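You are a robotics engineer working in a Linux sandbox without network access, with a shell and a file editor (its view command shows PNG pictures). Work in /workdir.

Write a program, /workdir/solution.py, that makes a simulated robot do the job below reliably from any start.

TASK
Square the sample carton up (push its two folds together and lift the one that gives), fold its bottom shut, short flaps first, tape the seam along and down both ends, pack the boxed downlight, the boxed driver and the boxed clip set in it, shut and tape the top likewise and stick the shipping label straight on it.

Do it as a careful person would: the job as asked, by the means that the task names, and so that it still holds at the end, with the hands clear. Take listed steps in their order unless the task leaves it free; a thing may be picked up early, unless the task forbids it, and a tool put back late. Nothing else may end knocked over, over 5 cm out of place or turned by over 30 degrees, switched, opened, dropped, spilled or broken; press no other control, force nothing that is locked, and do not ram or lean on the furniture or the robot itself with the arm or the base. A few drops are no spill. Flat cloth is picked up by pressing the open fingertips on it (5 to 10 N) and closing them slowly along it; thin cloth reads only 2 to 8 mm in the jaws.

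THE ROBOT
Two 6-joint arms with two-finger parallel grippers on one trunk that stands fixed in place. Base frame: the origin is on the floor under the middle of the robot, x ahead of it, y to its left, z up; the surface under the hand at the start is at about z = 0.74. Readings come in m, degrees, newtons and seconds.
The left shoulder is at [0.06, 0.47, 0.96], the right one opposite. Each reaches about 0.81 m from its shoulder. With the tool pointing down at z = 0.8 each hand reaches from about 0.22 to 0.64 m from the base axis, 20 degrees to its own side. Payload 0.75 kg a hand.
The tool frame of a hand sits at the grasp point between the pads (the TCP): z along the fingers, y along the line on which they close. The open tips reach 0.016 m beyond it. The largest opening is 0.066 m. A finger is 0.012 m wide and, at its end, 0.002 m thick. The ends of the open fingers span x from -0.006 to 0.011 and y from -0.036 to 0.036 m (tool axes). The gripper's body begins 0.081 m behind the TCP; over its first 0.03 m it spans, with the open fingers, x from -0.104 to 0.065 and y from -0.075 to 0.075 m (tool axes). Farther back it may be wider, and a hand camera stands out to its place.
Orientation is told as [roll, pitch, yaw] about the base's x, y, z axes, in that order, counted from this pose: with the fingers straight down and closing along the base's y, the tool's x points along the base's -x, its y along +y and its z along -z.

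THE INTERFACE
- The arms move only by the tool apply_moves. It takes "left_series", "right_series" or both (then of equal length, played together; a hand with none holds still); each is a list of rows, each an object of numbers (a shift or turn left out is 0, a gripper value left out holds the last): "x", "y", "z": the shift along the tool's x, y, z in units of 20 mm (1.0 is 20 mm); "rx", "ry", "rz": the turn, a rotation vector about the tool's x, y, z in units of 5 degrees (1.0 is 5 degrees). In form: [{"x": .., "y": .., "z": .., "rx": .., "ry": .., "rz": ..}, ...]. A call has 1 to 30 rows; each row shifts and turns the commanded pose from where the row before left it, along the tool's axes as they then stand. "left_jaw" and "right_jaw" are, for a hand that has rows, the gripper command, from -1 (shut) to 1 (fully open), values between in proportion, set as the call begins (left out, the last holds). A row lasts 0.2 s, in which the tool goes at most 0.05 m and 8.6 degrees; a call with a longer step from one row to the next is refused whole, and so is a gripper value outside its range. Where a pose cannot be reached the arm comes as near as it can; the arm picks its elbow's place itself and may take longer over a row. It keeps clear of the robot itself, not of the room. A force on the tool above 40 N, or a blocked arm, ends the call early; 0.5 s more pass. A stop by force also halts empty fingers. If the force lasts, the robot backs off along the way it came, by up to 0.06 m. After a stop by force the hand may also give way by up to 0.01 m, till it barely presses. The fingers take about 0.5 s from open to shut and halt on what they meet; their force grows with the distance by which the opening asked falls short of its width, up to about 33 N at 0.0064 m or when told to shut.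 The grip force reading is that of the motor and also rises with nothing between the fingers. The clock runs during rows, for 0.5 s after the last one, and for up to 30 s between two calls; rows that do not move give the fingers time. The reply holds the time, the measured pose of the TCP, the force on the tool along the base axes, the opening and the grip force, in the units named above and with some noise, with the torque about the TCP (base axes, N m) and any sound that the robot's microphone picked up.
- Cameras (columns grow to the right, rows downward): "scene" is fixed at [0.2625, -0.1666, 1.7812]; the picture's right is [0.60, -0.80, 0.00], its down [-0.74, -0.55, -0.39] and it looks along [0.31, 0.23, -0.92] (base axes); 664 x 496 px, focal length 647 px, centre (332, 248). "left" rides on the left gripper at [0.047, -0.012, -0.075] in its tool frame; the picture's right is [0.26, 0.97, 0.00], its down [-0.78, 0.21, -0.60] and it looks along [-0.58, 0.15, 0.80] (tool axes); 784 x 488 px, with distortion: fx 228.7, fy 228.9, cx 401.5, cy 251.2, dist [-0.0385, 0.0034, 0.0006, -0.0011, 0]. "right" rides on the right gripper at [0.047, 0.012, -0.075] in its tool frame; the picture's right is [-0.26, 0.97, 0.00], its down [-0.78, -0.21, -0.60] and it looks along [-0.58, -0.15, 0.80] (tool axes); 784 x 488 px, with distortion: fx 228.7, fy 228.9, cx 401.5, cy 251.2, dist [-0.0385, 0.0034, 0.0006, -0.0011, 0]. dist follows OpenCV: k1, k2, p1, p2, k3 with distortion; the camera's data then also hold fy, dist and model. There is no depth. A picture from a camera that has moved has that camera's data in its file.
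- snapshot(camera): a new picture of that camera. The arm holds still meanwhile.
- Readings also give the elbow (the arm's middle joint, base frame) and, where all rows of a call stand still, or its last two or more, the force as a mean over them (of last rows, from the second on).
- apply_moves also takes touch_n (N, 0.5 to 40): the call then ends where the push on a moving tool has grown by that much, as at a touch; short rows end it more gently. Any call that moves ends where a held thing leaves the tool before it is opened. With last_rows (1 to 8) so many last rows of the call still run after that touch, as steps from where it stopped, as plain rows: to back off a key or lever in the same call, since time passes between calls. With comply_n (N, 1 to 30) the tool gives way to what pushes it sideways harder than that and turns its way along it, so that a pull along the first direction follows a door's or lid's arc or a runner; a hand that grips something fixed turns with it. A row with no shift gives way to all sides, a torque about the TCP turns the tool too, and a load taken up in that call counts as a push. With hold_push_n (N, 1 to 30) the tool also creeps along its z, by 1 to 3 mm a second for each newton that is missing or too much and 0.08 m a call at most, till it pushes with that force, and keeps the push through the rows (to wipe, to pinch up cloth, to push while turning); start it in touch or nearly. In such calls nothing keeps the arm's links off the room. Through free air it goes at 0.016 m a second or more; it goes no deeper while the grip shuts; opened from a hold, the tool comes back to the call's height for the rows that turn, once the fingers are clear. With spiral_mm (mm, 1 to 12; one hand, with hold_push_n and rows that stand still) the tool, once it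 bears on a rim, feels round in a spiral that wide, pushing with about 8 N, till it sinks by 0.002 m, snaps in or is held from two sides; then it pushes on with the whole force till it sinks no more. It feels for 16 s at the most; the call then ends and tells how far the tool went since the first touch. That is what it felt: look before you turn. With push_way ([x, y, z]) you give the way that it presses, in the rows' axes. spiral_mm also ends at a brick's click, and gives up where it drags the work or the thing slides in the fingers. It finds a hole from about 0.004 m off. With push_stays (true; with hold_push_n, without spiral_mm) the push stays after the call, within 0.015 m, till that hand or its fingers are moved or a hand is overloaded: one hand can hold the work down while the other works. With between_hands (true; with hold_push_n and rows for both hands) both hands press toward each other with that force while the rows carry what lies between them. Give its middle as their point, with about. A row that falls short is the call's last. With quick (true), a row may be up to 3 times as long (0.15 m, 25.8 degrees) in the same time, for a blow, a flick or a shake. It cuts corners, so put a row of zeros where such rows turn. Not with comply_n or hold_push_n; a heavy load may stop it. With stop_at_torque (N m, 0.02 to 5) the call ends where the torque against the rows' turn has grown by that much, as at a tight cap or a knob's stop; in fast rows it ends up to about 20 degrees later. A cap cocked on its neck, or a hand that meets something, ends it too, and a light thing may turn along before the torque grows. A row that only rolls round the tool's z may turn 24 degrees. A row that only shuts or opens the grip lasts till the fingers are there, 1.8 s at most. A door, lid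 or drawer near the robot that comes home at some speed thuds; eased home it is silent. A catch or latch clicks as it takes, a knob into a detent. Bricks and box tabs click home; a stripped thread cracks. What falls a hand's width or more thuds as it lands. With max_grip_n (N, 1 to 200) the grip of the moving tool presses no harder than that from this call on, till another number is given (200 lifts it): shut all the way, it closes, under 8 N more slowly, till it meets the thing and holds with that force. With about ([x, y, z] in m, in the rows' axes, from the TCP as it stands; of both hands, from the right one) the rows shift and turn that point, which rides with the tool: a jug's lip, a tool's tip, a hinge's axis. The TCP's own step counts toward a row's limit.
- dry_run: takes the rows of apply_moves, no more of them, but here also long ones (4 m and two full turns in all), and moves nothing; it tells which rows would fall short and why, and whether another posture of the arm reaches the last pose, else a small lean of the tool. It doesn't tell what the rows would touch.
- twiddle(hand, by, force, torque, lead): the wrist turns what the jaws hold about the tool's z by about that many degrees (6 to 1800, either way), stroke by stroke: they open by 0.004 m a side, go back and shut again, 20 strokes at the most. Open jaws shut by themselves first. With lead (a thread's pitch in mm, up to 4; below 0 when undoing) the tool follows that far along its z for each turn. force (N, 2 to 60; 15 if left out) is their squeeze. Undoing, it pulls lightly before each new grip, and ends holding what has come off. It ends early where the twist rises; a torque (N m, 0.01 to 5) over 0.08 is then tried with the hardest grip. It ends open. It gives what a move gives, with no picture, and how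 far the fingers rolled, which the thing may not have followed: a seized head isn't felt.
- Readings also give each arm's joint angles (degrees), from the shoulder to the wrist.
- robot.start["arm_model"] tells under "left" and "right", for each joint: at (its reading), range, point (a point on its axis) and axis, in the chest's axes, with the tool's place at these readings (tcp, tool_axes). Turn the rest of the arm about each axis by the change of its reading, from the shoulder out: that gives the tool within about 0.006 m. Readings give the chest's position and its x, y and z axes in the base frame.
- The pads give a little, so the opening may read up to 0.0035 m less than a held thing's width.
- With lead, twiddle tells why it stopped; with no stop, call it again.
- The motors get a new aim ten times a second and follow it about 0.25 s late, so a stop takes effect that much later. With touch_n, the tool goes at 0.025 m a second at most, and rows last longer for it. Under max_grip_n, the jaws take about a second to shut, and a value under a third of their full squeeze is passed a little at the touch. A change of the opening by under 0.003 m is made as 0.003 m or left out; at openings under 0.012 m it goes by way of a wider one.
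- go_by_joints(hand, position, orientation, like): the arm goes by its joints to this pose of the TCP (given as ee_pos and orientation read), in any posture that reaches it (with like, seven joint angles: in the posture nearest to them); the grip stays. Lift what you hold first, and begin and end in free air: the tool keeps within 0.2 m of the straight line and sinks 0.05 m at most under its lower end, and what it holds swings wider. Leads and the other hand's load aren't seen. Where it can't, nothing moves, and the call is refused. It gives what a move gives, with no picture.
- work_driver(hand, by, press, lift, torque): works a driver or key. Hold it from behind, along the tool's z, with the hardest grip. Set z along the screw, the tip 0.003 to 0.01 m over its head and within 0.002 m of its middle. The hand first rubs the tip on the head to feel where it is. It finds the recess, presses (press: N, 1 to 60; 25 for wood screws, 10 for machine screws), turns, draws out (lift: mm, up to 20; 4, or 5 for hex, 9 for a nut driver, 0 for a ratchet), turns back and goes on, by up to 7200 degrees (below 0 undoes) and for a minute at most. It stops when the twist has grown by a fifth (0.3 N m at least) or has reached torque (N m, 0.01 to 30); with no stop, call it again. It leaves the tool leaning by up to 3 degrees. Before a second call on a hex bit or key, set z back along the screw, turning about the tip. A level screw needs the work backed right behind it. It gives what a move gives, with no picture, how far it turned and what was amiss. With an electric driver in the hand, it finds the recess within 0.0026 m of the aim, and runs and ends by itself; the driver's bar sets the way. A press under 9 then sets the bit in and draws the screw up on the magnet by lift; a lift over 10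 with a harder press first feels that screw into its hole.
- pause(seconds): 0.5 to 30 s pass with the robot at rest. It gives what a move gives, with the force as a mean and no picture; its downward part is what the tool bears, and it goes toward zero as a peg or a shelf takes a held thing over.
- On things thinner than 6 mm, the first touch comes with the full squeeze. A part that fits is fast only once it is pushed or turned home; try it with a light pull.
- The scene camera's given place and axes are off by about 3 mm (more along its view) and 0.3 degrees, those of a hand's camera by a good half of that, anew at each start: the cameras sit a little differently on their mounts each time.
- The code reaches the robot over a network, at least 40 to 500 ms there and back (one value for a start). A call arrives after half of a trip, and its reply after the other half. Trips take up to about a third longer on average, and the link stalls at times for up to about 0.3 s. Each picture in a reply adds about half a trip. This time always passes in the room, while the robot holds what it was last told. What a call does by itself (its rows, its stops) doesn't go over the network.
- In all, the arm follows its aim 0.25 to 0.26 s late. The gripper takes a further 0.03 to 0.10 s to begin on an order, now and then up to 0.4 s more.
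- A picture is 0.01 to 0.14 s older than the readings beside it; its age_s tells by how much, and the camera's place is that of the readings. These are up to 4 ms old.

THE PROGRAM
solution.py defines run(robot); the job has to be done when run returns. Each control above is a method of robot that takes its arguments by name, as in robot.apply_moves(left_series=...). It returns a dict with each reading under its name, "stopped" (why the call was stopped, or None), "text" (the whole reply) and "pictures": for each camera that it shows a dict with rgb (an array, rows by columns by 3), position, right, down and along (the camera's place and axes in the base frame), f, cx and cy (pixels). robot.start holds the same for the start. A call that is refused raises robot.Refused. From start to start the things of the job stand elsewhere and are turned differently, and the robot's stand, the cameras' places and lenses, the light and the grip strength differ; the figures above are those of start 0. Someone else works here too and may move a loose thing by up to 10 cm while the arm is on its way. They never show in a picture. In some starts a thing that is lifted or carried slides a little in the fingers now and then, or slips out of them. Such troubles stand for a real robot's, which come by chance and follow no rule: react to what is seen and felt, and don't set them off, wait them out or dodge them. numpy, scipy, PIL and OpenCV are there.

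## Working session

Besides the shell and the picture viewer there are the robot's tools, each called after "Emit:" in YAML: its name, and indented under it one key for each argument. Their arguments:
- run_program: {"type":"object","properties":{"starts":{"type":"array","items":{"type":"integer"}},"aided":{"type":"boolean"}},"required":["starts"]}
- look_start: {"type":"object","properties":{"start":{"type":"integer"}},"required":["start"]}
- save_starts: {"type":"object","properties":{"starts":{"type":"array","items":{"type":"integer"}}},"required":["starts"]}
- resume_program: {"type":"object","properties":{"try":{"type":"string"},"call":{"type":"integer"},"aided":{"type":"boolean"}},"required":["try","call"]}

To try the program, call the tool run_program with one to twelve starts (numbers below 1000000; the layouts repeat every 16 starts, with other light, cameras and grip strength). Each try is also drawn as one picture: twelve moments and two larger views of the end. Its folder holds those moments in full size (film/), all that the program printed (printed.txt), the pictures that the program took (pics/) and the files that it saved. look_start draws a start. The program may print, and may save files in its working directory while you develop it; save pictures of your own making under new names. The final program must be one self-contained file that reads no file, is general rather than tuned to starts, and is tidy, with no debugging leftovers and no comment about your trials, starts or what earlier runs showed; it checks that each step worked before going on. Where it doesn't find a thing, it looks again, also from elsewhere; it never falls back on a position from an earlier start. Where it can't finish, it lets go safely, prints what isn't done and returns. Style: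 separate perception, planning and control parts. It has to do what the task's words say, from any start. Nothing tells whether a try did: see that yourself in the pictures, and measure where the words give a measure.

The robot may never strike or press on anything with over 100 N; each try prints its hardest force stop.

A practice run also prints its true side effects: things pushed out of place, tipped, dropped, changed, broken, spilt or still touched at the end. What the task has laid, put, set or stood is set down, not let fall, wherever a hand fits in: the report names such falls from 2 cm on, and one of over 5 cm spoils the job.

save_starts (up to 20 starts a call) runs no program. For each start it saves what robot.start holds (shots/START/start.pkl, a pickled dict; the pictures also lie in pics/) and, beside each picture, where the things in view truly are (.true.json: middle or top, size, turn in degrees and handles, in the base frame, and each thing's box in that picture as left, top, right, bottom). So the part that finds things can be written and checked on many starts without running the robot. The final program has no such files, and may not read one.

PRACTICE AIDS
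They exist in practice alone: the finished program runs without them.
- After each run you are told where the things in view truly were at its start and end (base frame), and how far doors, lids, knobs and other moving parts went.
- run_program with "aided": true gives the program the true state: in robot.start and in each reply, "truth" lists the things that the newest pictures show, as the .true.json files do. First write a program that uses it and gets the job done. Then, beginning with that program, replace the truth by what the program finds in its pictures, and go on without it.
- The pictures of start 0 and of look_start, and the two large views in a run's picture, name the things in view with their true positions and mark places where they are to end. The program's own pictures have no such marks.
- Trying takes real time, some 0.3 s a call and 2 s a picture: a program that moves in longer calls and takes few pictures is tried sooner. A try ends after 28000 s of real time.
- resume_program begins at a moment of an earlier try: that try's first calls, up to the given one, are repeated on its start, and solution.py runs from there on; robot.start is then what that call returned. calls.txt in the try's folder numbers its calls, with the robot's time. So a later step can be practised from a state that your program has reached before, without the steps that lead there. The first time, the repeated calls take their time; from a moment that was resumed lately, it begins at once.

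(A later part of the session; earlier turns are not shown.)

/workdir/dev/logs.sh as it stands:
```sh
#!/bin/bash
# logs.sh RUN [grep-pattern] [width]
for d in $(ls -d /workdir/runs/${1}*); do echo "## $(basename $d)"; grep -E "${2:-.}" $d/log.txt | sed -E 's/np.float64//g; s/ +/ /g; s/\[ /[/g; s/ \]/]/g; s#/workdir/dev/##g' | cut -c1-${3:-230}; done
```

```bash
cd /workdir && cat dev/src/47_plan_tape.py dev/src/50_control.py
```

```text
# ======================================================================================
# Planning: the tape gun. While it is held, the right arm's tool is the gun's frame moved to its roller.
# ======================================================================================

GUN_GRIP = Frame([-0.05, -0.0162, -0.008], turn(Z, 180) @ DOWN)
GUN_WEIGHT, GUN_BALANCE = 4.5, np.array([0.02, -0.01, 0.0])
GUN_NOSE = np.array([0.147, -0.058, -GUN_HALF_WIDTH])
TAPE_TAIL = 0.05


def gun_grip(up=0.0):
    """The fingertips on the handle in the lying gun's frame.

    The sideways lean keeps the forearm off its stop; the one toward the nose allows for the gun's sag.
    """
    return GUN_GRIP.shifted(up * Z).turned(turn(X, 7 + 50 * up) @ turn(Y, 7 - 50 * up)) @ FINGERTIP


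def plan_gun_lift(gun):
    """The gun rolls up from its side with its nose near the table, so that it cannot sag far, and rises."""
    def rolled(share, up):
        axes = turn(Z, -20 * share) @ gun.axes @ turn(Y, 28 * share) @ turn(X, 58 * share)
        return Frame(gun.at(GUN_NOSE) + up * Z, axes) @ Frame(ROLLER - GUN_NOSE)

    return [rolled(share, min(0.01, 0.05 * share)) for share in np.linspace(0, 1, 11)] + [rolled(1.2, 0.05), rolled(1.45, 0.15)]


def rolling(x, z, slope, push=(0, 0)):
    """The roller in the carton's frame, z above the shut flaps. The handle rises toward +x with the slope."""
    return Frame([x, 0, LID + z], turn(Z, 180) @ turn(Y, slope) @ np.column_stack([X, Z, -Y]), [push[0], 0, push[1]])


def pried(roller, angle):
    """The aim for a roller that the hand presses on by turning the gun about the grip."""
    grip = Frame(GUN_GRIP.origin - ROLLER)
    return (roller @ grip @ Frame(axes=turn(Z, angle)) @ grip.inverse()).pushing(roller.push)


END = LENGTH / 2 + BOARD
WALL_SLOPES = {-1: 110.0, 1: 35.0}


def on_wall(end, z, pry=0.0, force=0.0, gap=0.0):
    """The roller on the wall at one end (-1 or 1) of the seam."""
    return pried(rolling(end * (END + ROLLER_RADIUS + gap), z, WALL_SLOPES[end], (-end * force, 0)), end * pry)


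def on_edge(end, angle, slope, force=0.0, gap=0.0):
    """The roller on the edge at one end of the seam, this far round from the top toward the wall."""
    x, z = end * sin(angle), cos(angle)
    return rolling(end * END + x * (ROLLER_RADIUS + gap), z * (ROLLER_RADIUS + gap), slope, (-x * force, -z * force))


def on_top(x, slope, force=0.0):
    return rolling(x, ROLLER_RADIUS, slope, (0, -force))


def plan_leaving_seam():
    """Up from the far wall and back over the carton. The gun leans, so that the wrist stays bent."""
    return [rolling(x, 0.06, slope).shifted(y * Y).turned(turn(X, lean))
            for x, y, slope, lean in ((END + 0.04, 0, 50, -20), (0.0, 0.08, 75, -20), (-0.08, 0.16, 70, 0))]


def holding_aside(force=0.0, up=0.0):
    """The open left fingertips on the far flap, leaning out of the gun's way."""
    return Frame([0.03, -0.064, LID + 0.003 + up], leaning(-90, 30, 270), -force * Z)


# ======================================================================================
# Control
# ======================================================================================

class Arm:
    """One arm: where it truly is, where it is meant to be, and the command that gets it there.

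    The joints are springs with friction. A command therefore lies beyond the aim by what they give
    under the arm's weight, the load and the force to exert, plus a trim learnt in free air.
    """
    STIFFNESS = np.array([88.0, 250.0, 245.0, 58.0, 100.0, 35.0])
    STICTION = np.array([0.23, 0.49, 0.43, 0.11, 0.09, 0.22])
    SAG_AT_WRIST = np.array([0.0, 1.45, 1.25, 0.0, 0.0, 0.0])
    SAG_AT_TCP = np.array([0.0, 0.65, 0.8, 2.4, 1.6, 0.0])

    def __init__(self, hand, calibration, reply):
        self.hand, self.calibration = hand, calibration
        self.tool, self.weight, self.weight_centre = FINGERTIP, 0.0, ZERO
        self.trim, self.heading = np.zeros(6), np.zeros(6)
        self.note(reply)
        self.give_up_aim()

    def note(self, reply):
        """Takes in the readings. The pose is read more finely than the joints, and so refines them."""
        axes = Rotation.from_euler("xyz", reply[self.hand + "_orientation"], degrees=True).as_matrix() @ DOWN
        self.reading = Frame(reply[self.hand + "_ee_pos"], axes)
        joints = np.delete(reply[self.hand + "_joint angles"], 2)
        posture = Posture(self.hand, joints)
        miss = posture.tcp.offset_to(self.reading)
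        scale = np.array([1e4] * 3 + [math.degrees(20)] * 3)
        slope = posture.jacobian(posture.tcp.origin) * scale[:, None] * math.radians(1)
        miss = np.r_[miss[:3], np.radians(miss[3:])] * scale
        self.joints = joints + np.linalg.solve(slope.T @ slope + np.eye(6) / 0.05 ** 2, slope.T @ miss)
        self.opening = reply[self.hand + "_opening"]
        self.force = np.array(reply[self.hand + "_wrist_force"])
        self.torque = np.array(reply[self.hand + "_ft_torque"])

    def give_up_aim(self):
        self.command, self.planned, self.push, self.twist = self.reading, self.joints, ZERO, ZERO

    @property
    def tcp(self):
        return self.calibration.true_tcp(self.hand, self.joints)

    @property
    def pose(self):
        return self.tcp @ self.tool

    @property
    def aim(self):
        return (self.calibration.true_tcp(self.hand, self.planned) @ self.tool).pushing(self.push, self.twist)

    def course(self, frames, start=None, margin=1.0):
        """The joint readings at which the tool stands in each of some closely spaced frames."""
        offsets, foot, _ = self.calibration.of_arm(self.hand)
        tcps = [(frame @ self.tool.inverse()).shifted(-foot) for frame in frames]
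        start = self.planned if start is None else start
        return [joints - offsets for joints in trace(self.hand, start + offsets, tcps, margin)]

    def can_follow(self, frames, margin=4.0):
        try:
            self.course(densify([[self.aim] + list(frames)], 0.03)[0], margin=margin)
        except OutOfReach:
            return False
        return True

    def posture_for(self, frames, flipped=False):
        """The joint readings at the first frame from which the arm follows the rest with most to spare."""
        offsets, foot, _ = self.calibration.of_arm(self.hand)
        dense, options = densify([list(frames)], 0.03)[0], []
        for joints in joint_solutions(self.hand, (frames[0] @ self.tool.inverse()).shifted(-foot))[flipped:]:
            try:
                course = self.course(frames[:1] + dense, joints - offsets)
            except OutOfReach as trouble:
                DEV.log("   posture", joints.round(), trouble)  #dev
                continue
            options.append((min(map(joint_margin, course)), course[0]))
        if not options:
            raise OutOfReach(f"no posture of the {self.hand} arm suits the path from {np.round(frames[0].origin, 2)}")
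        return max(options, key=lambda option: option[0])[1]

    def springs(self, joints, push, twist):
        """By how much the joints give under the load and while the tool exerts a force and a torque."""
        posture = Posture(self.hand, joints + self.calibration.of_arm(self.hand)[0])
        torque = posture.jacobian((posture.tcp @ self.tool).origin).T @ np.r_[push, twist]
        torque += self.weight * posture.jacobian(posture.tcp.at(self.weight_centre))[2]
        return (np.degrees(torque / self.STIFFNESS) + self.SAG_AT_WRIST * posture.jacobian(posture.wrist)[2]
                + self.SAG_AT_TCP * posture.jacobian(posture.tcp.origin)[2])

    def lead(self, joints, push=ZERO, twist=ZERO):
        """Makes these joints the aim, and gives the joints to command for it."""
        sprung = joints + self.springs(joints, push, twist)
        step = sprung - self.planned - self.springs(self.planned, self.push, self.twist)
        self.heading = np.where(np.abs(step) > 0.02, np.sign(step), self.heading)
        self.planned, self.push, self.twist = joints, push, twist
        led = sprung + self.STICTION * self.heading + self.trim
        self.led = np.clip(led, *JOINT_RANGES.T)  #dev
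        return np.clip(led, *JOINT_RANGES.T)

    def correct(self):
        """Trims away what the arm now misses its aim by. For free air only."""
        miss = self.planned - self.joints
        self.trim = np.clip(self.trim + 0.9 * miss, -2.0, 2.0)
        self.heading = np.where(np.abs(miss) > 0.03, np.sign(miss), self.heading)

    def row(self, command):
        change = Frame().offset_to(self.command.inverse() @ command)
        self.command = command
        return dict(zip(("x", "y", "z", "rx", "ry", "rz"), map(float, change / ([0.02] * 3 + [5.0] * 3))))


class Rig:
    """Both arms and the cameras. All moves are given as true frames of the hands' tools."""
    ROW_TIME, MOST_ROWS = 0.2, 30

    def __init__(self, robot):
        self.robot, self.calibration = robot, Calibration()
        self.arms = {hand: Arm(hand, self.calibration, robot.start) for hand in HANDS}
        self.left, self.right = self.arms.values()
        self.heard, self.at_rest = [], True

    def call(self, name, **arguments):
        try:
            reply = getattr(self.robot, name)(**arguments)
        except self.robot.Refused as refusal:
            raise OutOfReach(str(refusal)) from refusal
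        for arm in self.arms.values():
            arm.note(reply)
        self.at_rest = name == "pause"
        if reply.get("heard"):
            self.heard.append(str(reply["heard"]))
        return reply

    def look(self, camera):
        if not self.at_rest:
            self.wait(0.9)
        picture = self.robot.snapshot(camera=camera)["pictures"][camera]
        view = View(camera, picture, {hand: (arm.joints, arm.opening) for hand, arm in self.arms.items()})
        DEV.saw(self, view)  #dev
        return self.calibration.correct(view)

    def wait(self, seconds):
        while seconds > 0:
            self.call("pause", seconds=min(seconds, 30))
            seconds -= 30

    def move(self, speed=0.15, settle=False, jaws=None, **paths):
        """Takes each named hand's tool through its frames, the hands in step. Jaws are given as openings."""
        arms = [self.arms[hand] for hand in paths]
        dense = densify([[arm.aim] + list(paths[arm.hand]) for arm in arms], speed * self.ROW_TIME)
        courses = [arm.course(frames) for arm, frames in zip(arms, dense)]
        commands = [[arm.command] + [Posture(arm.hand, arm.lead(joints, frame.push, frame.twist)).tcp
                                     for joints, frame in zip(course, frames)]
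                    for arm, course, frames in zip(arms, courses, dense)]
        commands = [rest + rest[-1:] * (3 if settle else 1) for rest in densify(commands, 0.048, 8.2)]
        for first in range(0, len(commands[0]), self.MOST_ROWS):
            series = {arm.hand + "_series": [arm.row(command) for command in rest[first:first + self.MOST_ROWS]]
                      for arm, rest in zip(arms, commands)}
            series.update({hand + "_jaw": 2 * opening / WIDEST - 1 for hand, opening in (jaws or {}).items()})
            self.check(self.call("apply_moves", **series), arms)
        DEV.moved(self, arms, settle)  #dev
        if settle:
            self.settle(*paths)

    def check(self, reply, arms):
        if reply["stopped"]:
            for arm in arms:
                arm.give_up_aim()
            raise Trouble(f"a move was stopped: {reply['stopped']}")

    def settle(self, *hands):
        """Brings hands that stand in free air onto their aims."""
        for _ in range(3):
            misses = {hand: self.arms[hand].pose.offset_to(self.arms[hand].aim) for hand in hands}
            off = [self.arms[hand] for hand, miss in misses.items() if norm(miss[:3]) > 0.001 or norm(miss[3:]) > 1]
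            if not off:
                break
            for arm in off:
                arm.correct()
            self.move(**{arm.hand: [arm.aim] * 3 for arm in off})

    def press(self, way, **aims):
        """Brings tools up against surfaces with their aims' forces; gives how much farther that way each one lay."""
        farther = dict.fromkeys(aims, 0.0)
        for _ in range(2):
            self.move(**{hand: [aim.shifted(farther[hand] * way)] * 2 for hand, aim in aims.items()}, speed=0.02)
            farther = {hand: (self.arms[hand].pose.origin - aim.origin) @ way for hand, aim in aims.items()}
        return farther

    def swing(self, hand, joints):
        """Takes an arm to these joint readings by its joints, which may bend the wrist the other way."""
        arm = self.arms[hand]
        arm.trim = np.zeros(6)
        led = arm.lead(np.array(joints, float))
        command = Posture(hand, led).tcp
        orientation = Rotation.from_matrix(command.axes @ DOWN).as_euler("xyz", degrees=True)
        try:
            reply = self.call("go_by_joints", hand=hand, position=command.origin.tolist(),
                              orientation=orientation.tolist(), like=np.insert(led, 2, 0.0).tolist())
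        except OutOfReach:
            arm.planned = arm.joints
            raise
        arm.command = command
        self.check(reply, [arm])

    def grip(self, hand, opening, most=None):
        """Sets the jaws and waits for them; gives the opening that they come to."""
        arguments = {hand + "_series": [{}] * (4 if most is None else 7), hand + "_jaw": 2 * opening / WIDEST - 1}
        if most is not None:
            arguments["max_grip_n"] = most
        self.call("apply_moves", **arguments)
        return self.arms[hand].opening
```

```bash
cd /workdir && cat dev/src/20_shapes.py | sed -n 60,199p; cat dev/harness.py; cat dev/glog.sh
```

```text
            for flip, sign in ((0, 1), (180, -1))]


def joint_margin(joints):
    return float(min((joints - JOINT_RANGES[:, 0]).min(), (JOINT_RANGES[:, 1] - joints).min()))


def hand_solids(opening):
    """The hand in its tool frame: fingers, rail, body, cameras and wrist."""
    blocks = [block([-0.027, -0.077, -0.103], [0.027, 0.077, -0.078]),
              block([-0.043, -0.02, -0.14], [0.01, 0.02, -0.1]),
              block([-0.12, -0.028, -0.143], [-0.06, 0.028, -0.1]),
              block([0.04, -0.025, -0.098], [0.064, 0.025, -0.076]),
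              block([-0.04, -0.04, -0.23], [0.04, 0.04, -0.14])]
    for side, (low, high, wide, thick) in itertools.product(
            (-1, 1), ((0.005, 0.015, 0.007, 0.005), (-0.01, 0.005, 0.011, 0.01),
                      (-0.03, -0.01, 0.018, 0.017), (-0.078, -0.03, 0.028, 0.027))):
        blocks.append(([0, side * (opening + thick) / 2, (low + high) / 2], np.eye(3),
                       [wide, thick / 2, (high - low) / 2]))
    return Solids(blocks)


def arm_solids(hand, joints, opening):
    posture = Posture(hand, joints)
    links = [((a + b) / 2, axes_along(b - a, posture.hinges[1]), [thick, thick, norm(b - a) / 2])
             for a, b, thick in ((posture.shoulder, posture.elbow, 0.045), (posture.elbow, posture.wrist, 0.035))]
    return hand_solids(opening).placed(posture.tcp) + Solids(links)


# ======================================================================================
# The things' shapes
# ======================================================================================

LENGTH, WIDTH, BOARD, FLAP, FLAP_INSET = 0.24, 0.17, 0.0035, 0.086, 0.003
SHORT_HINGE, LONG_HINGE = 0.047, 0.0505
LID = LONG_HINGE + BOARD
SHORT, LONG = slice(0, 2), slice(2, 4)


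@dataclass
class Carton:
    """The carton about its middle: x along its length, y along its width, z toward its upper end.

    Flaps are counted +x, -x (short) and +y, -y (long); each has an angle from 0 (in line with its
    wall) to 90 (shut). The corner angle is 90 when the carton is square and near 0 when it is flat.
    """
    frame: Frame
    corner: float = 90.0
    upper: np.ndarray = field(default_factory=lambda: np.zeros(4))
    lower: np.ndarray = field(default_factory=lambda: np.zeros(4))

    @property
    def ground(self):
        """For a carton that lies: the frame under the middle of its lowest wall, y along its length."""
        middle = self.frame.at(self.walls()[3][0])
        return standing(*middle[:2], TABLE, self.frame.yaw - 90)

    def walls(self):
        """For each wall: the middle of its inner face, its outward normal, length and half height."""
        slant = np.array([-cos(self.corner), sin(self.corner), 0.0])
        end = cross(slant, Z)
        return [(X * LENGTH / 2, end, WIDTH, SHORT_HINGE), (-X * LENGTH / 2, -end, WIDTH, SHORT_HINGE),
                (slant * WIDTH / 2, Y, LENGTH, LONG_HINGE), (-slant * WIDTH / 2, -Y, LENGTH, LONG_HINGE)]

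    def solids(self):
        blocks = []
        for (middle, out, length, height), upper, lower in zip(self.walls(), self.upper, self.lower):
            along = cross(Z, out)
            blocks.append((middle + out * BOARD / 2, np.column_stack([out, along, Z]),
                           [BOARD / 2, length / 2, LONG_HINGE]))
            for up, angle in ((Z, upper), (-Z, lower)):
                way, face = up * cos(angle) - out * sin(angle), out * cos(angle) + up * sin(angle)
                blocks.append((middle + up * height + way * FLAP / 2 + face * BOARD / 2,
                               np.column_stack([face, along, way]), [BOARD / 2, length / 2 - FLAP_INSET, FLAP / 2]))
        return Solids(blocks).placed(self.frame)


def lying_carton(x, y, yaw, corner):
    """The carton on a long wall, with that wall's middle at x, y and the length along the yaw."""
    axes = np.column_stack([level(yaw), Z, cross(level(yaw), Z)])
    middle = Frame([x, y, TABLE + BOARD], axes).at(np.array([-cos(corner), sin(corner), 0]) * WIDTH / 2)
    return Carton(Frame(middle, axes), corner)


def flat_carton(x, y, yaw):
    """The carton as it comes, folded flat, with its middle at x, y."""
    return lying_carton(*(np.array([x, y]) + level(yaw)[:2] * WIDTH / 2), yaw, 2.0)


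def upright_carton(x, y, yaw, corner=90.0, upper=(0, 0, 0, 0), closed_below=False):
    """The carton on end: on the edges of its lower flaps, or on these flaps shut."""
    height = TABLE + (LID if closed_below else LONG_HINGE + FLAP)
    return Carton(standing(x, y, height, yaw), corner, np.array(upper, float), np.full(4, 90.0 * closed_below))


BOX_SIZES = {"downlight": (0.165, 0.055, 0.042), "driver": (0.12, 0.046, 0.032), "clip set": (0.075, 0.05, 0.03)}


@dataclass
class Box:
    """A box about its middle, x along its length; its size is given as it lies."""
    frame: Frame
    size: np.ndarray

    @property
    def floor(self):
        return self.frame.origin[2] - self.size[2] / 2

    def solids(self):
        return Solids([(self.frame.origin, self.frame.axes, self.size / 2)])


def lying_box(size, x, y, yaw, floor=TABLE):
    return Box(standing(x, y, floor + size[2] / 2, yaw), np.array(size))


# The tape gun about the middle of its bulk: x from handle to roller, y toward the roll, z across the tape.
GUN_HALF_WIDTH = 0.029
ROLLER, ROLLER_RADIUS = np.array([0.1425, -0.0515, 0.0]), 0.011
ROLL, ROLL_RADIUS, HUB_RADIUS, TAPE_HALF = (0.0365, 0.0102), 0.053, 0.036, 0.025
GUN_HANDLE = Solids([block([-0.152, -0.0264, -0.0147], [-0.024, -0.006, 0.0147])])
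GUN_HUBS = [Solids(disc(*ROLL, HUB_RADIUS, z - 0.0005, z + 0.0005, 12)) for z in (TAPE_HALF, -TAPE_HALF)]
GUN_ROLL = Solids(disc(*ROLL, ROLL_RADIUS, -TAPE_HALF, TAPE_HALF, 12))
GUN_BULK = GUN_HANDLE + GUN_ROLL + Solids([block([-0.03, -0.03, -0.029], [0.09, 0.01, 0.025]),
                                           block([0.09, -0.063, -0.029], [0.154, -0.015, 0.027])])


def lying_gun(x, y, yaw, over=False):
    return Frame([x, y, TABLE + GUN_HALF_WIDTH], turn(Z, yaw) @ turn(X, 180 * over))


# The label about its middle, x pointing along it toward its feeder.
LABEL_HALF = np.array([0.057, 0.038, 0.0002])
LABEL = Solids([block(-LABEL_HALF, LABEL_HALF)])
FEEDER_HEIGHT = 0.075
FEEDER = Solids([block([-0.034, -0.06, -FEEDER_HEIGHT], [0.086, 0.06, 0.0])])

# The leaflet about the middle of its foot; it leans back along x.
LEAFLET_HALF = 0.21
LEAFLET = Solids([block([0.0, -LEAFLET_HALF, 0.0], [0.05, LEAFLET_HALF, 0.32])]).placed(Frame(axes=turn(Y, 33)))
"""Development harness: logs, truth, and job state at step boundaries (for resume_program)."""
import sys,os,pickle,glob,time,traceback,builtins
sys.path.insert(0,'/workdir/dev')
import numpy as np, prog, cmodel
from prog import *
np.set_printoptions(suppress=True,linewidth=220,precision=1)
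class Robot:
    def __init__(s,robot,dev): s._r,s._d=robot,dev; s.start=robot.start; s.Refused=robot.Refused
    def __getattr__(s,n):
        f=getattr(s._r,n); d=s._d
        def call(**k):
            d.calls+=1
            try: r=f(**k)
            except s.Refused as e: d.log('REFUSED',n,str(e)[:300]); raise
            d.last=r
            if 'time_s' in r: d.time=r['time_s']
            if r.get('truth') and r.get('pictures'): d.merge(r['truth'])
            if r.get('heard'): d.log('HEARD',r['heard'])
            if r.get('stopped'): d.log('STOPPED',r['stopped'][:300])
            odd=[l for l in r['text'].split('\n') if not any(w in l.split(':')[0] for w in ('time_s','ee_pos','orientation','force','torque','opening','joint','elbow','chest','heard','stopped'))]
            if odd and n!='snapshot': d.log('TEXT',n,' | '.join(odd)[:400])
            return r
        return call
class Dev:
    def __init__(s): s.calls=0; s.time=0; s.ang={}; s.known={}; s.cp=None; s.views=[]; s.moves=[]; s.gauge=np.zeros(3)
    def log(s,*a):
        with open('log.txt','a') as f: builtins.print('%d/%.0f'%(s.calls,s.time),*a,file=f)
    def merge(s,truth):
        old=s.known.get('sample carton'); s.known.update({t['name']:t for t in truth}); cp=cmodel.cpose(truth,s.ang); new=s.known.get('sample carton')
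        if cp is None and s.cp and old and new is not old: cp=(np.array(new['centre']),turn(Z,new.get('yaw',0)-old.get('yaw',0))@s.cp[1],-1)
        s.cp=cp or s.cp
    def saw(s,rig,view):
        s.views.append(dict(call=s.calls,camera=view.camera,truth=s.last.get('truth'),ang=dict(s.ang),cp=s.cp,arms={h:(a.joints,a.opening) for h,a in rig.arms.items()}))
        view.call=s.calls
        if view.camera in HANDS: a=rig.arms[view.camera]; s.moves.append((a.hand,a.led,a.joints,a.heading,a.planned,norm(a.push)+norm(a.twist)+a.weight,-s.calls,np.r_[a.force,a.torque]))
    def moved(s,rig,arms,settle):
        for a in arms: s.moves.append((a.hand,a.led,a.joints,a.heading,a.planned,norm(a.push)+norm(a.twist)+a.weight,s.calls,np.r_[a.force,a.torque]))
    def true_carton(s):
        """middle, axes (length, width, toward top)"""
        o,R,_=s.cp; th=s.ang.get('th',2); return o+R@np.array([0,-0.085*cos(th),0.00175+0.085*sin(th)]),np.column_stack([R[:,1],R[:,2],R[:,0]])
    def carton(s,job,tag):
        c=getattr(job,'carton',None); t=''
        if c is not None: t='est %s yaw %.1f th %.0f up %s'%((c.frame.origin*1000).round().astype(int),c.frame.yaw%180,c.corner,c.upper.round().astype(int))
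        if s.cp:
            m,A=s.true_carton(); t+=' | true %s yaw %.1f top %s %s'%((m*1000).round().astype(int),bearing(A[:,0])%180,(A[:,2]*100).round().astype(int),' '.join('%s=%.0f'%kv for kv in sorted(s.ang.items()) if abs(kv[1])>1.5))
        s.log('C',tag,t)
    def peek(s,job,tag,*keys,cam='scene',hands=True):
        """an extra picture, only to log the truth"""
        job.rig.look(cam); s.carton(job,tag) if not keys else s.things(tag,*keys)
        if hands: s.hands(job)
    def hands(s,job,tag=''):
        s.log('   ',tag,*['%s %s miss %s F %s op %.0f q %s |'%(h[0],(a.pose.origin*1000).round().astype(int),(a.aim.offset_to(a.pose)*[1e3,1e3,1e3,1,1,1]).round().astype(int),a.force.round().astype(int),a.opening*1000,a.joints.round().astype(int)) for h,a in job.rig.arms.items() if norm(a.planned-PARKED)>5])
    def springs(s,a):
        P=Posture(a.hand,a.joints); t=-P.jacobian(P.tcp.origin).T@np.r_[a.force,a.torque]; d=a.led-a.joints-a.springs(a.joints,ZERO,ZERO)
        s.log('   K',a.hand[0],'F',a.force,'tau',t,'dq',d,'K',(t/np.radians(d)).round())
    def gun(s,job,tag,cams=('scene',)):
        """true roller and true in-hand turn against what the program believes, in the carton's frame"""
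        for c in cams: job.rig.look(c)
        a=job.right; t=s.known['red tape gun']; G=a.pose@Frame(-ROLLER); c=np.array(t['centre']); d=unit(np.array(t['handles'][0])-c); w=np.degrees(cross(unit(G.axes@[-0.094,-0.017,0]),d))
        R=spin(w)@G.axes; m,A=s.true_carton(); F=standing(*m,job.carton.frame.yaw+wrap(bearing(A[:,0])-job.carton.frame.yaw,180)); E=job.carton.frame
        s.log('G',tag,'true',(1000*(F.local(c+R@ROLLER)-LID*Z)).round().astype(int),'est',(1000*(E.local(a.pose.origin)-LID*Z)).round().astype(int),'aim',(1000*(E.local(a.aim.origin)-LID*Z)).round().astype(int),'turn',w@G.axes,'F',(a.force@E.axes).round().astype(int),'tw %.2f op %.1f'%(a.torque@a.tcp.axes[:,2],a.opening*1000),'box',(m*1000).round().astype(int),'%.0f'%F.yaw,'q',a.joints.round().astype(int))
    def things(s,tag,*keys):
        s.log('T',tag,*['%s %s yaw %s tilt %s'%(n,(np.array(t.get('centre',t.get('top')))*1000).round().astype(int),t.get('yaw'),t.get('tilt')) for n,t in s.known.items() if any(k in n for k in keys)])
    def key(s,r): return np.r_[r['time_s'],r['left_ee_pos'],r['right_ee_pos']]
    def mark(s,job,index,name):
        job.rig.call('pause',seconds=0.5); robot=job.rig.robot; job.rig.robot=None
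        pickle.dump((job,index,{k:v for k,v in s.__dict__.items() if k not in('last','views','moves')}),open('/workdir/dev/state/%s.pkl'%'_'.join('%.4f'%v for v in s.key(s.last)),'wb'))
        job.rig.robot=robot; s.log('=== MARK before',name)
    def resume(s,start):
        best=None
        for f in sorted(glob.glob('/workdir/dev/state/*.pkl'),key=os.path.getmtime):
            d=np.abs(np.array([float(v) for v in os.path.basename(f)[:-4].split('_')])-s.key(start)); e=d[0]/1.0+d[1:].max()/0.002
            if d[0]<5 and (best is None or e<=best[0]+0.02): best=(e,f)
        job,index,d=pickle.load(open(best[1],'rb')); s.__dict__.update(d); s.log('RESUMED %.2f'%best[0]); return job,index
def run(robot,until=None,extra=None,skip=False):
    dev=prog.DEV=Dev(); t0=time.time(); wrapped=Robot(robot,dev)
    if robot.start.get('truth'): dev.merge(robot.start['truth'])
    if robot.start['time_s']>0: job,index=dev.resume(robot.start); job.rig.robot=wrapped
    else: job,index=Job(wrapped),0
    first=index
    try:
        while not skip and index<len(job.steps()):
            step=job.steps()[index]
            if step.__name__==until: break
            step(); index+=1
            dev.mark(job,index,job.steps()[index].__name__ if index<len(job.steps()) else 'end')
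        if extra: extra(job,dev,lambda name:dev.mark(job,index,name))
    except Exception: dev.log('EXC',''.join(traceback.format_exc().splitlines(True)[-9:]))
    job.rig.robot=None
    pickle.dump(dict(job=job,views=dev.views,moves=dev.moves),open('dev.pkl','wb'))
    dev.log('END real %.0f s'%(time.time()-t0))
#!/bin/bash
/workdir/dev/logs.sh $1 "${2:-.}" 260 | sed -E 's/ turn \[[^]]*\]//; s/ q \[-?[0-9]+ -?[0-9]+ -?[0-9]+ / q[/; s/ F \[[^]]*\]//; s/ 876\]| 794\]/]/'
```

```bash
cd /workdir && sed -n 1,140p dev/src/10_geometry.py | grep -v '^$' | head -150; cat dev/src/46_plan_flaps.py; cat solution.py
```

```text
"""Squares up the sample carton, shuts and tapes it round the three boxes, and labels it.
The parts, in this order: geometry, the robot's and the things' shapes, perception, planning,
control, and the steps of the job. Units are metres, degrees, newtons and seconds.
"""
import itertools
import math
from dataclasses import dataclass, field, replace
import cv2
import numpy as np
from scipy.ndimage import map_coordinates
from scipy.optimize import least_squares
from scipy.spatial.transform import Rotation
class Trouble(Exception):
    """A step cannot go on as planned."""
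class OutOfReach(Trouble):
    """An arm cannot take a pose or follow a path."""
# ======================================================================================
# Geometry
# ======================================================================================
X, Y, Z = np.eye(3)
ZERO = np.zeros(3)
TABLE = 0.74
def sin(angle):
    return math.sin(math.radians(angle))
def cos(angle):
    return math.cos(math.radians(angle))
def norm(vector):
    return float(np.linalg.norm(vector))
def unit(vector):
    return np.asarray(vector, float) / norm(vector)
def cross(a, b):
    return np.array([a[1] * b[2] - a[2] * b[1], a[2] * b[0] - a[0] * b[2], a[0] * b[1] - a[1] * b[0]])
def wrap(angle, period=360.0):
    return (angle + period / 2) % period - period / 2
def bearing(vector):
    return math.degrees(math.atan2(vector[1], vector[0]))
def level(angle):
    """The horizontal direction with this bearing."""
    return np.array([cos(angle), sin(angle), 0.0])
def turn(axis, angle):
    """The rotation by an angle about a unit axis."""
    x, y, z = axis
    k = np.array([[0, -z, y], [z, 0, -x], [-y, x, 0]])
    return np.eye(3) + sin(angle) * k + (1 - cos(angle)) * k @ k
def spin(vector):
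    """The rotation that a rotation vector stands for."""
    angle = norm(vector)
    return turn(np.asarray(vector) / angle, angle) if angle > 1e-9 else np.eye(3)
def rotvec(rotation):
    return Rotation.from_matrix(rotation).as_rotvec(degrees=True)
def axes_along(z, x):
    """Axes with this z, and with an x as near to the given one as can be."""
    z = unit(z)
    y = unit(cross(z, x))
    return np.column_stack([cross(y, z), y, z])
class Frame:
    """A place with axes (as columns). As a hand's aim it may carry a force and a torque to exert."""
    def __init__(self, origin=ZERO, axes=np.eye(3), push=ZERO, twist=ZERO):
        self.origin, self.axes = np.array(origin, float), np.array(axes, float)
        self.push, self.twist = np.array(push, float), np.array(twist, float)
    def __matmul__(self, inner):
        return Frame(self.at(inner.origin), self.axes @ inner.axes, self.axes @ inner.push, self.axes @ inner.twist)
    @property
    def yaw(self):
        return bearing(self.axes[:, 0])
    def at(self, local):
        return self.origin + np.asarray(local, float) @ self.axes.T
    def local(self, point):
        return (np.asarray(point, float) - self.origin) @ self.axes
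    def inverse(self):
        return Frame(-self.origin @ self.axes, self.axes.T)
    def shifted(self, shift):
        return Frame(self.origin + shift, self.axes, self.push, self.twist)
    def turned(self, rotation):
        return Frame(self.origin, rotation @ self.axes, self.push, self.twist)
    def nudged(self, change):
        """Shifted by the first three numbers and turned by the last three."""
        return self.shifted(change[:3]).turned(spin(change[3:]))
    def pushing(self, push=ZERO, twist=ZERO):
        return Frame(self.origin, self.axes, push, twist)
    def offset_to(self, other):
        return np.r_[other.origin - self.origin, rotvec(other.axes @ self.axes.T)]
    def blend(self, other, share):
        return self.nudged(share * self.offset_to(other)).pushing(
            self.push + share * (other.push - self.push), self.twist + share * (other.twist - self.twist))
def standing(x, y, z, yaw):
    return Frame([x, y, z], turn(Z, yaw))
class Solids:
    """A set of blocks, each given as its centre, its axes and its half sizes."""


# ======================================================================================
# Planning: the flaps. All frames are given in the upright carton's own frame.
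# ======================================================================================

FLAP_SPRING = (0.2, 0.2, 0.4, 0.4)


def on_flap(flap, angle, axes, reach, along=0.0, gap=0.0):
    """Fingertips on the outer face of an upper flap, this far from its crease; in touch they bear its spring."""
    middle, out, _, height = Carton(Frame()).walls()[flap]
    way, face = Z * cos(angle) - out * sin(angle), out * cos(angle) + Z * sin(angle)
    force = 0.0 if gap else FLAP_SPRING[flap] * np.interp(angle, (0, 10, 50, 90), (0.2, 1, 1, 0.8)) / reach
    return Frame(middle + Z * height + reach * way + (BOARD + 0.002 + gap) * face + along * cross(Z, out), axes, -force * face)


def plan_short_flap(hand, most):
    """A hand's paths to its short flap, to fold it this far, and away. It leans clear of the far long flap."""
    s = SIDE[hand]

    def tips(angle, gap=0.0):
        axes = turn(X, -20) @ turn(Y, s * np.interp(angle, (0, 130), (55, 0))) @ turn(Z, -90) @ DOWN
        return on_flap(HANDS.index(hand), angle, axes, 0.05, -s * 0.035, gap)

    near = [tips(0, 0.04).shifted(0.09 * Z), tips(0, 0.02)]
    away = [tips(angle, 0.001) for angle in np.arange(most - 10, 65, -10)] + [tips(70, 0.09)]
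    return near, [tips(angle) for angle in np.r_[np.arange(0, most, 10), most]], away


def flap_pinch(up=0.0):
    """The right fingertips round the long flap on the +y side."""
    return Frame([-0.025, (WIDTH + BOARD) / 2, LONG_HINGE + FLAP - 0.036 + up], turn(Y, -20) @ DOWN)


SEAM_HOLD, HOLD_AT = leaning(0, 35, 180), 0.04


def on_long_flap(hand, angle, gap=0.0):
    """A hand on its long flap. The left one is open and pushes with its outer finger, so that the other
    finger passes over the flap's edge and ends on the right hand's flap."""
    if hand == "right":
        return on_flap(2, angle, leaning(98, 35, -SEAM), (WIDTH - WIDEST) / 2, 0.033 - HOLD_AT, gap)
    axes = turn(X, np.interp(angle, (40, 90), (45, 0))) @ SEAM_HOLD
    finger = on_flap(3, angle, axes, (WIDTH - WIDEST) / 2, HOLD_AT, gap)
    return (finger @ Frame(-WIDEST / 2 * Y)).pushing(finger.push)


def plan_long_flap(hand):
    """A hand's paths to its long flap and to fold it shut."""
    near = [on_long_flap(hand, 0, 0.03).shifted(0.09 * Z), on_long_flap(hand, 0, 0.015)]
    return near, [on_long_flap(hand, angle) for angle in range(0, 91, 10)]


def holding_seam(force):
    """The open left fingertips on both shut flaps."""
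    return Frame([HOLD_AT, 0, LID + 0.003], SEAM_HOLD, -force * Z)
import sys; sys.path.insert(0,'/workdir/dev')
import harness
from prog import *
def f(job,dev,mark):
    rig=job.rig; F=job.carton.frame
    for h,eye,side in (('right',[-.27,.08,.13],20),('left',[.27,-.08,.13],-70)):
        P=peering(F.at(eye),F.at([eye[0]*.45,0,.03]),side); job.approach(h,[P]); rig.look(h); job.park(h)
    rig.look('scene')
def run(robot): harness.run(robot,extra=f)
```

```bash
cd /workdir && ls runs 2>/dev/null | tail -5; ls | head -30; cat dev/logs.sh; dev/glog.sh 067 | tail -50
```

```text
063_start11
064_start11
065_start11
066_start11
067_start11
dev
pics
py
runs
shots
show_true.py
solution.py
start0
#!/bin/bash
# logs.sh RUN [grep-pattern] [width]
for d in $(ls -d /workdir/runs/${1}*); do echo "## $(basename $d)"; grep -E "${2:-.}" $d/log.txt | sed -E 's/np.float64//g; s/ +/ /g; s/\[ /[/g; s/ \]/]/g; s#/workdir/dev/##g' | cut -c1-${3:-230}; done
## 067_start11
237/554 RESUMED 0.15
242/562 T est [433. -426. 769.] -16 red tape gun [428 -428 769] yaw -16.0 tilt 0
251/581 in hand [0.1 0.8 -1.4 -6.5 0.9 -0.5] 108 204
254/587 in hand [1.3 0.3 -1.9 -6.1 0.7 -0.3] 153 192
259/593 G ready true [-136 -1 -48] est [-141 -1 -50] aim [-140 0 -50] tw -0.04 op 22.0 box [389 -41] 152 q[-61 -40 74]
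262/596 G pry 0 true [-134 -11 -54] est [-129 -2 -48] aim [-134 0 -50] tw -0.54 op 22.1 box [389 -41] 152 q[-60 -41 73]
265/599 G pry 3 true [-135 -13 -54] est [-121 -1 -44] aim [-126 0 -45] tw -0.51 op 22.9 box [389 -41] 152 q[-61 -40 76]
268/602 G pry 6 true [-135 -13 -53] est [-113 -2 -36] aim [-117 0 -39] tw -0.62 op 23.6 box [389 -41] 152 q[-62 -40 80]
271/605 G pry 9 true [-135 -14 -54] est [-108 -1 -31] aim [-109 0 -32] tw -0.73 op 24.1 box [388 -41] 152 q[-63 -40 83]
272/606 HEARD rip
274/607 G pry 12 true [-135 -13 -53] est [-101 0 -23] aim [-102 0 -26] tw -0.69 op 25.2 box [388 -41] 152 q[-64 -40 87]
275/612 HEARD rip
277/613 G up true [-135 -13 -7] est [-93 1 32] aim [-92 0 34] tw -0.78 op 26.3 box [387 -42] 152 q[-73 -37 103]
280/616 in hand [7.5 -0. -1.4 -0.4 9. 5.4] 130 185
281/616 G eased true [-135 -33 -2] est [-139 -29 -3] aim [-139 -29 -4] tw -0.04 op 22.9 box [387 -42] 152 q[-70 -37 89]
286/623 G at edge true [-127 -9 14] est [-137 -1 11] aim [-137 0 11] tw -0.07 op 22.3 box [387 -42] 152 q[-92 -45 111]
287/626 HEARD rip
289/627 G edge true [-94 -7 10] est [-122 0 4] aim [-124 0 11] tw 0.49 op 22.0 box [387 -42] 152 q[-88 -33 90]
292/633 HEARD rip, rip
294/635 G third true [-21 -3 9] est [-48 -1 6] aim [-40 0 6] tw 0.25 op 22.0 box [387 -42] 152 q[-73 -21 71]
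298/644 C left off est [394 -37] yaw 152.1 th 91 up [90 90 90 90] | true [387 -42 876] yaw 152.1 top [0 0 -100] bb=90 fb=90 lb=94 rb=94 th=88
301/650 HEARD rip, rip
303/652 G two thirds true [61 -3 9] est [35 -3 8] aim [40 0 6] tw 0.12 op 22.0 box [386 -43] 152 q[-35 -9 31]
304/655 HEARD rip, rip
305/657 HEARD rip
306/657 G top true [102 0 8] est [102 -5 8] aim [109 0 6] tw -0.64 op 22.9 box [386 -43] 152 q[60 -20 -76]
310/663 G far edge true [116 -1 9] est [116 -5 7] aim [134 0 -2] tw -0.14 op 23.0 box [386 -43] 152 q[65 -42 -102]
313/666 in hand [6.5 -0.1 -1. 2.4 10. -4.] 113 196
319/674 G ready true [139 -2 -15] est [140 -1 -13] aim [141 0 -12] tw 0.39 op 22.5 box [386 -43] 152 q[68 -40 -112]
322/676 G pry 0 true [135 -2 -22] est [126 -1 -10] aim [134 0 -12] tw 0.67 op 23.4 box [386 -43] 152 q[67 -40 -112]
325/679 G pry 3 true [135 1 -21] est [118 -1 1] aim [127 0 -5] tw 0.53 op 24.3 box [386 -43] 152 q[66 -41 -115]
328/682 G pry 6 true [136 -1 -18] est [116 -1 8] aim [121 0 3] tw 0.77 op 24.7 box [386 -43] 152 q[66 -41 -117]
331/685 G pry 9 true [136 0 -16] est [111 -1 16] aim [114 0 11] tw 0.81 op 25.4 box [386 -43] 152 q[66 -42 -119]
334/688 G pry 12 true [136 0 -15] est [109 -1 23] aim [109 0 20] tw 1.01 op 26.1 box [386 -43] 152 q[65 -43 -121]
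335/689 HEARD rip
337/691 G pry 15 true [135 1 -14] est [105 0 32] aim [103 0 28] tw 1.04 op 27.2 box [386 -43] 152 q[65 -43 -124]
338/694 HEARD rip, rip
340/695 G down true [134 -2 -51] est [106 -1 -4] aim [100 0 -9] tw 1.10 op 27.4 box [386 -43] 152 q[59 -47 -117]
343/699 EXC File "harness.py", line 85, in run
 step(); index+=1
 ~~~~^^
 File "prog.py", line 2039, in tape_seam
 self.see_held_gun()
 ~~~~~~~~~~~~~~~~~^^
 File "prog.py", line 1724, in see_held_gun
 raise Trouble("the tape gun is not to be seen in the hand")
prog.Trouble: the tape gun is not to be seen in the hand
343/699 END real 112 s
```

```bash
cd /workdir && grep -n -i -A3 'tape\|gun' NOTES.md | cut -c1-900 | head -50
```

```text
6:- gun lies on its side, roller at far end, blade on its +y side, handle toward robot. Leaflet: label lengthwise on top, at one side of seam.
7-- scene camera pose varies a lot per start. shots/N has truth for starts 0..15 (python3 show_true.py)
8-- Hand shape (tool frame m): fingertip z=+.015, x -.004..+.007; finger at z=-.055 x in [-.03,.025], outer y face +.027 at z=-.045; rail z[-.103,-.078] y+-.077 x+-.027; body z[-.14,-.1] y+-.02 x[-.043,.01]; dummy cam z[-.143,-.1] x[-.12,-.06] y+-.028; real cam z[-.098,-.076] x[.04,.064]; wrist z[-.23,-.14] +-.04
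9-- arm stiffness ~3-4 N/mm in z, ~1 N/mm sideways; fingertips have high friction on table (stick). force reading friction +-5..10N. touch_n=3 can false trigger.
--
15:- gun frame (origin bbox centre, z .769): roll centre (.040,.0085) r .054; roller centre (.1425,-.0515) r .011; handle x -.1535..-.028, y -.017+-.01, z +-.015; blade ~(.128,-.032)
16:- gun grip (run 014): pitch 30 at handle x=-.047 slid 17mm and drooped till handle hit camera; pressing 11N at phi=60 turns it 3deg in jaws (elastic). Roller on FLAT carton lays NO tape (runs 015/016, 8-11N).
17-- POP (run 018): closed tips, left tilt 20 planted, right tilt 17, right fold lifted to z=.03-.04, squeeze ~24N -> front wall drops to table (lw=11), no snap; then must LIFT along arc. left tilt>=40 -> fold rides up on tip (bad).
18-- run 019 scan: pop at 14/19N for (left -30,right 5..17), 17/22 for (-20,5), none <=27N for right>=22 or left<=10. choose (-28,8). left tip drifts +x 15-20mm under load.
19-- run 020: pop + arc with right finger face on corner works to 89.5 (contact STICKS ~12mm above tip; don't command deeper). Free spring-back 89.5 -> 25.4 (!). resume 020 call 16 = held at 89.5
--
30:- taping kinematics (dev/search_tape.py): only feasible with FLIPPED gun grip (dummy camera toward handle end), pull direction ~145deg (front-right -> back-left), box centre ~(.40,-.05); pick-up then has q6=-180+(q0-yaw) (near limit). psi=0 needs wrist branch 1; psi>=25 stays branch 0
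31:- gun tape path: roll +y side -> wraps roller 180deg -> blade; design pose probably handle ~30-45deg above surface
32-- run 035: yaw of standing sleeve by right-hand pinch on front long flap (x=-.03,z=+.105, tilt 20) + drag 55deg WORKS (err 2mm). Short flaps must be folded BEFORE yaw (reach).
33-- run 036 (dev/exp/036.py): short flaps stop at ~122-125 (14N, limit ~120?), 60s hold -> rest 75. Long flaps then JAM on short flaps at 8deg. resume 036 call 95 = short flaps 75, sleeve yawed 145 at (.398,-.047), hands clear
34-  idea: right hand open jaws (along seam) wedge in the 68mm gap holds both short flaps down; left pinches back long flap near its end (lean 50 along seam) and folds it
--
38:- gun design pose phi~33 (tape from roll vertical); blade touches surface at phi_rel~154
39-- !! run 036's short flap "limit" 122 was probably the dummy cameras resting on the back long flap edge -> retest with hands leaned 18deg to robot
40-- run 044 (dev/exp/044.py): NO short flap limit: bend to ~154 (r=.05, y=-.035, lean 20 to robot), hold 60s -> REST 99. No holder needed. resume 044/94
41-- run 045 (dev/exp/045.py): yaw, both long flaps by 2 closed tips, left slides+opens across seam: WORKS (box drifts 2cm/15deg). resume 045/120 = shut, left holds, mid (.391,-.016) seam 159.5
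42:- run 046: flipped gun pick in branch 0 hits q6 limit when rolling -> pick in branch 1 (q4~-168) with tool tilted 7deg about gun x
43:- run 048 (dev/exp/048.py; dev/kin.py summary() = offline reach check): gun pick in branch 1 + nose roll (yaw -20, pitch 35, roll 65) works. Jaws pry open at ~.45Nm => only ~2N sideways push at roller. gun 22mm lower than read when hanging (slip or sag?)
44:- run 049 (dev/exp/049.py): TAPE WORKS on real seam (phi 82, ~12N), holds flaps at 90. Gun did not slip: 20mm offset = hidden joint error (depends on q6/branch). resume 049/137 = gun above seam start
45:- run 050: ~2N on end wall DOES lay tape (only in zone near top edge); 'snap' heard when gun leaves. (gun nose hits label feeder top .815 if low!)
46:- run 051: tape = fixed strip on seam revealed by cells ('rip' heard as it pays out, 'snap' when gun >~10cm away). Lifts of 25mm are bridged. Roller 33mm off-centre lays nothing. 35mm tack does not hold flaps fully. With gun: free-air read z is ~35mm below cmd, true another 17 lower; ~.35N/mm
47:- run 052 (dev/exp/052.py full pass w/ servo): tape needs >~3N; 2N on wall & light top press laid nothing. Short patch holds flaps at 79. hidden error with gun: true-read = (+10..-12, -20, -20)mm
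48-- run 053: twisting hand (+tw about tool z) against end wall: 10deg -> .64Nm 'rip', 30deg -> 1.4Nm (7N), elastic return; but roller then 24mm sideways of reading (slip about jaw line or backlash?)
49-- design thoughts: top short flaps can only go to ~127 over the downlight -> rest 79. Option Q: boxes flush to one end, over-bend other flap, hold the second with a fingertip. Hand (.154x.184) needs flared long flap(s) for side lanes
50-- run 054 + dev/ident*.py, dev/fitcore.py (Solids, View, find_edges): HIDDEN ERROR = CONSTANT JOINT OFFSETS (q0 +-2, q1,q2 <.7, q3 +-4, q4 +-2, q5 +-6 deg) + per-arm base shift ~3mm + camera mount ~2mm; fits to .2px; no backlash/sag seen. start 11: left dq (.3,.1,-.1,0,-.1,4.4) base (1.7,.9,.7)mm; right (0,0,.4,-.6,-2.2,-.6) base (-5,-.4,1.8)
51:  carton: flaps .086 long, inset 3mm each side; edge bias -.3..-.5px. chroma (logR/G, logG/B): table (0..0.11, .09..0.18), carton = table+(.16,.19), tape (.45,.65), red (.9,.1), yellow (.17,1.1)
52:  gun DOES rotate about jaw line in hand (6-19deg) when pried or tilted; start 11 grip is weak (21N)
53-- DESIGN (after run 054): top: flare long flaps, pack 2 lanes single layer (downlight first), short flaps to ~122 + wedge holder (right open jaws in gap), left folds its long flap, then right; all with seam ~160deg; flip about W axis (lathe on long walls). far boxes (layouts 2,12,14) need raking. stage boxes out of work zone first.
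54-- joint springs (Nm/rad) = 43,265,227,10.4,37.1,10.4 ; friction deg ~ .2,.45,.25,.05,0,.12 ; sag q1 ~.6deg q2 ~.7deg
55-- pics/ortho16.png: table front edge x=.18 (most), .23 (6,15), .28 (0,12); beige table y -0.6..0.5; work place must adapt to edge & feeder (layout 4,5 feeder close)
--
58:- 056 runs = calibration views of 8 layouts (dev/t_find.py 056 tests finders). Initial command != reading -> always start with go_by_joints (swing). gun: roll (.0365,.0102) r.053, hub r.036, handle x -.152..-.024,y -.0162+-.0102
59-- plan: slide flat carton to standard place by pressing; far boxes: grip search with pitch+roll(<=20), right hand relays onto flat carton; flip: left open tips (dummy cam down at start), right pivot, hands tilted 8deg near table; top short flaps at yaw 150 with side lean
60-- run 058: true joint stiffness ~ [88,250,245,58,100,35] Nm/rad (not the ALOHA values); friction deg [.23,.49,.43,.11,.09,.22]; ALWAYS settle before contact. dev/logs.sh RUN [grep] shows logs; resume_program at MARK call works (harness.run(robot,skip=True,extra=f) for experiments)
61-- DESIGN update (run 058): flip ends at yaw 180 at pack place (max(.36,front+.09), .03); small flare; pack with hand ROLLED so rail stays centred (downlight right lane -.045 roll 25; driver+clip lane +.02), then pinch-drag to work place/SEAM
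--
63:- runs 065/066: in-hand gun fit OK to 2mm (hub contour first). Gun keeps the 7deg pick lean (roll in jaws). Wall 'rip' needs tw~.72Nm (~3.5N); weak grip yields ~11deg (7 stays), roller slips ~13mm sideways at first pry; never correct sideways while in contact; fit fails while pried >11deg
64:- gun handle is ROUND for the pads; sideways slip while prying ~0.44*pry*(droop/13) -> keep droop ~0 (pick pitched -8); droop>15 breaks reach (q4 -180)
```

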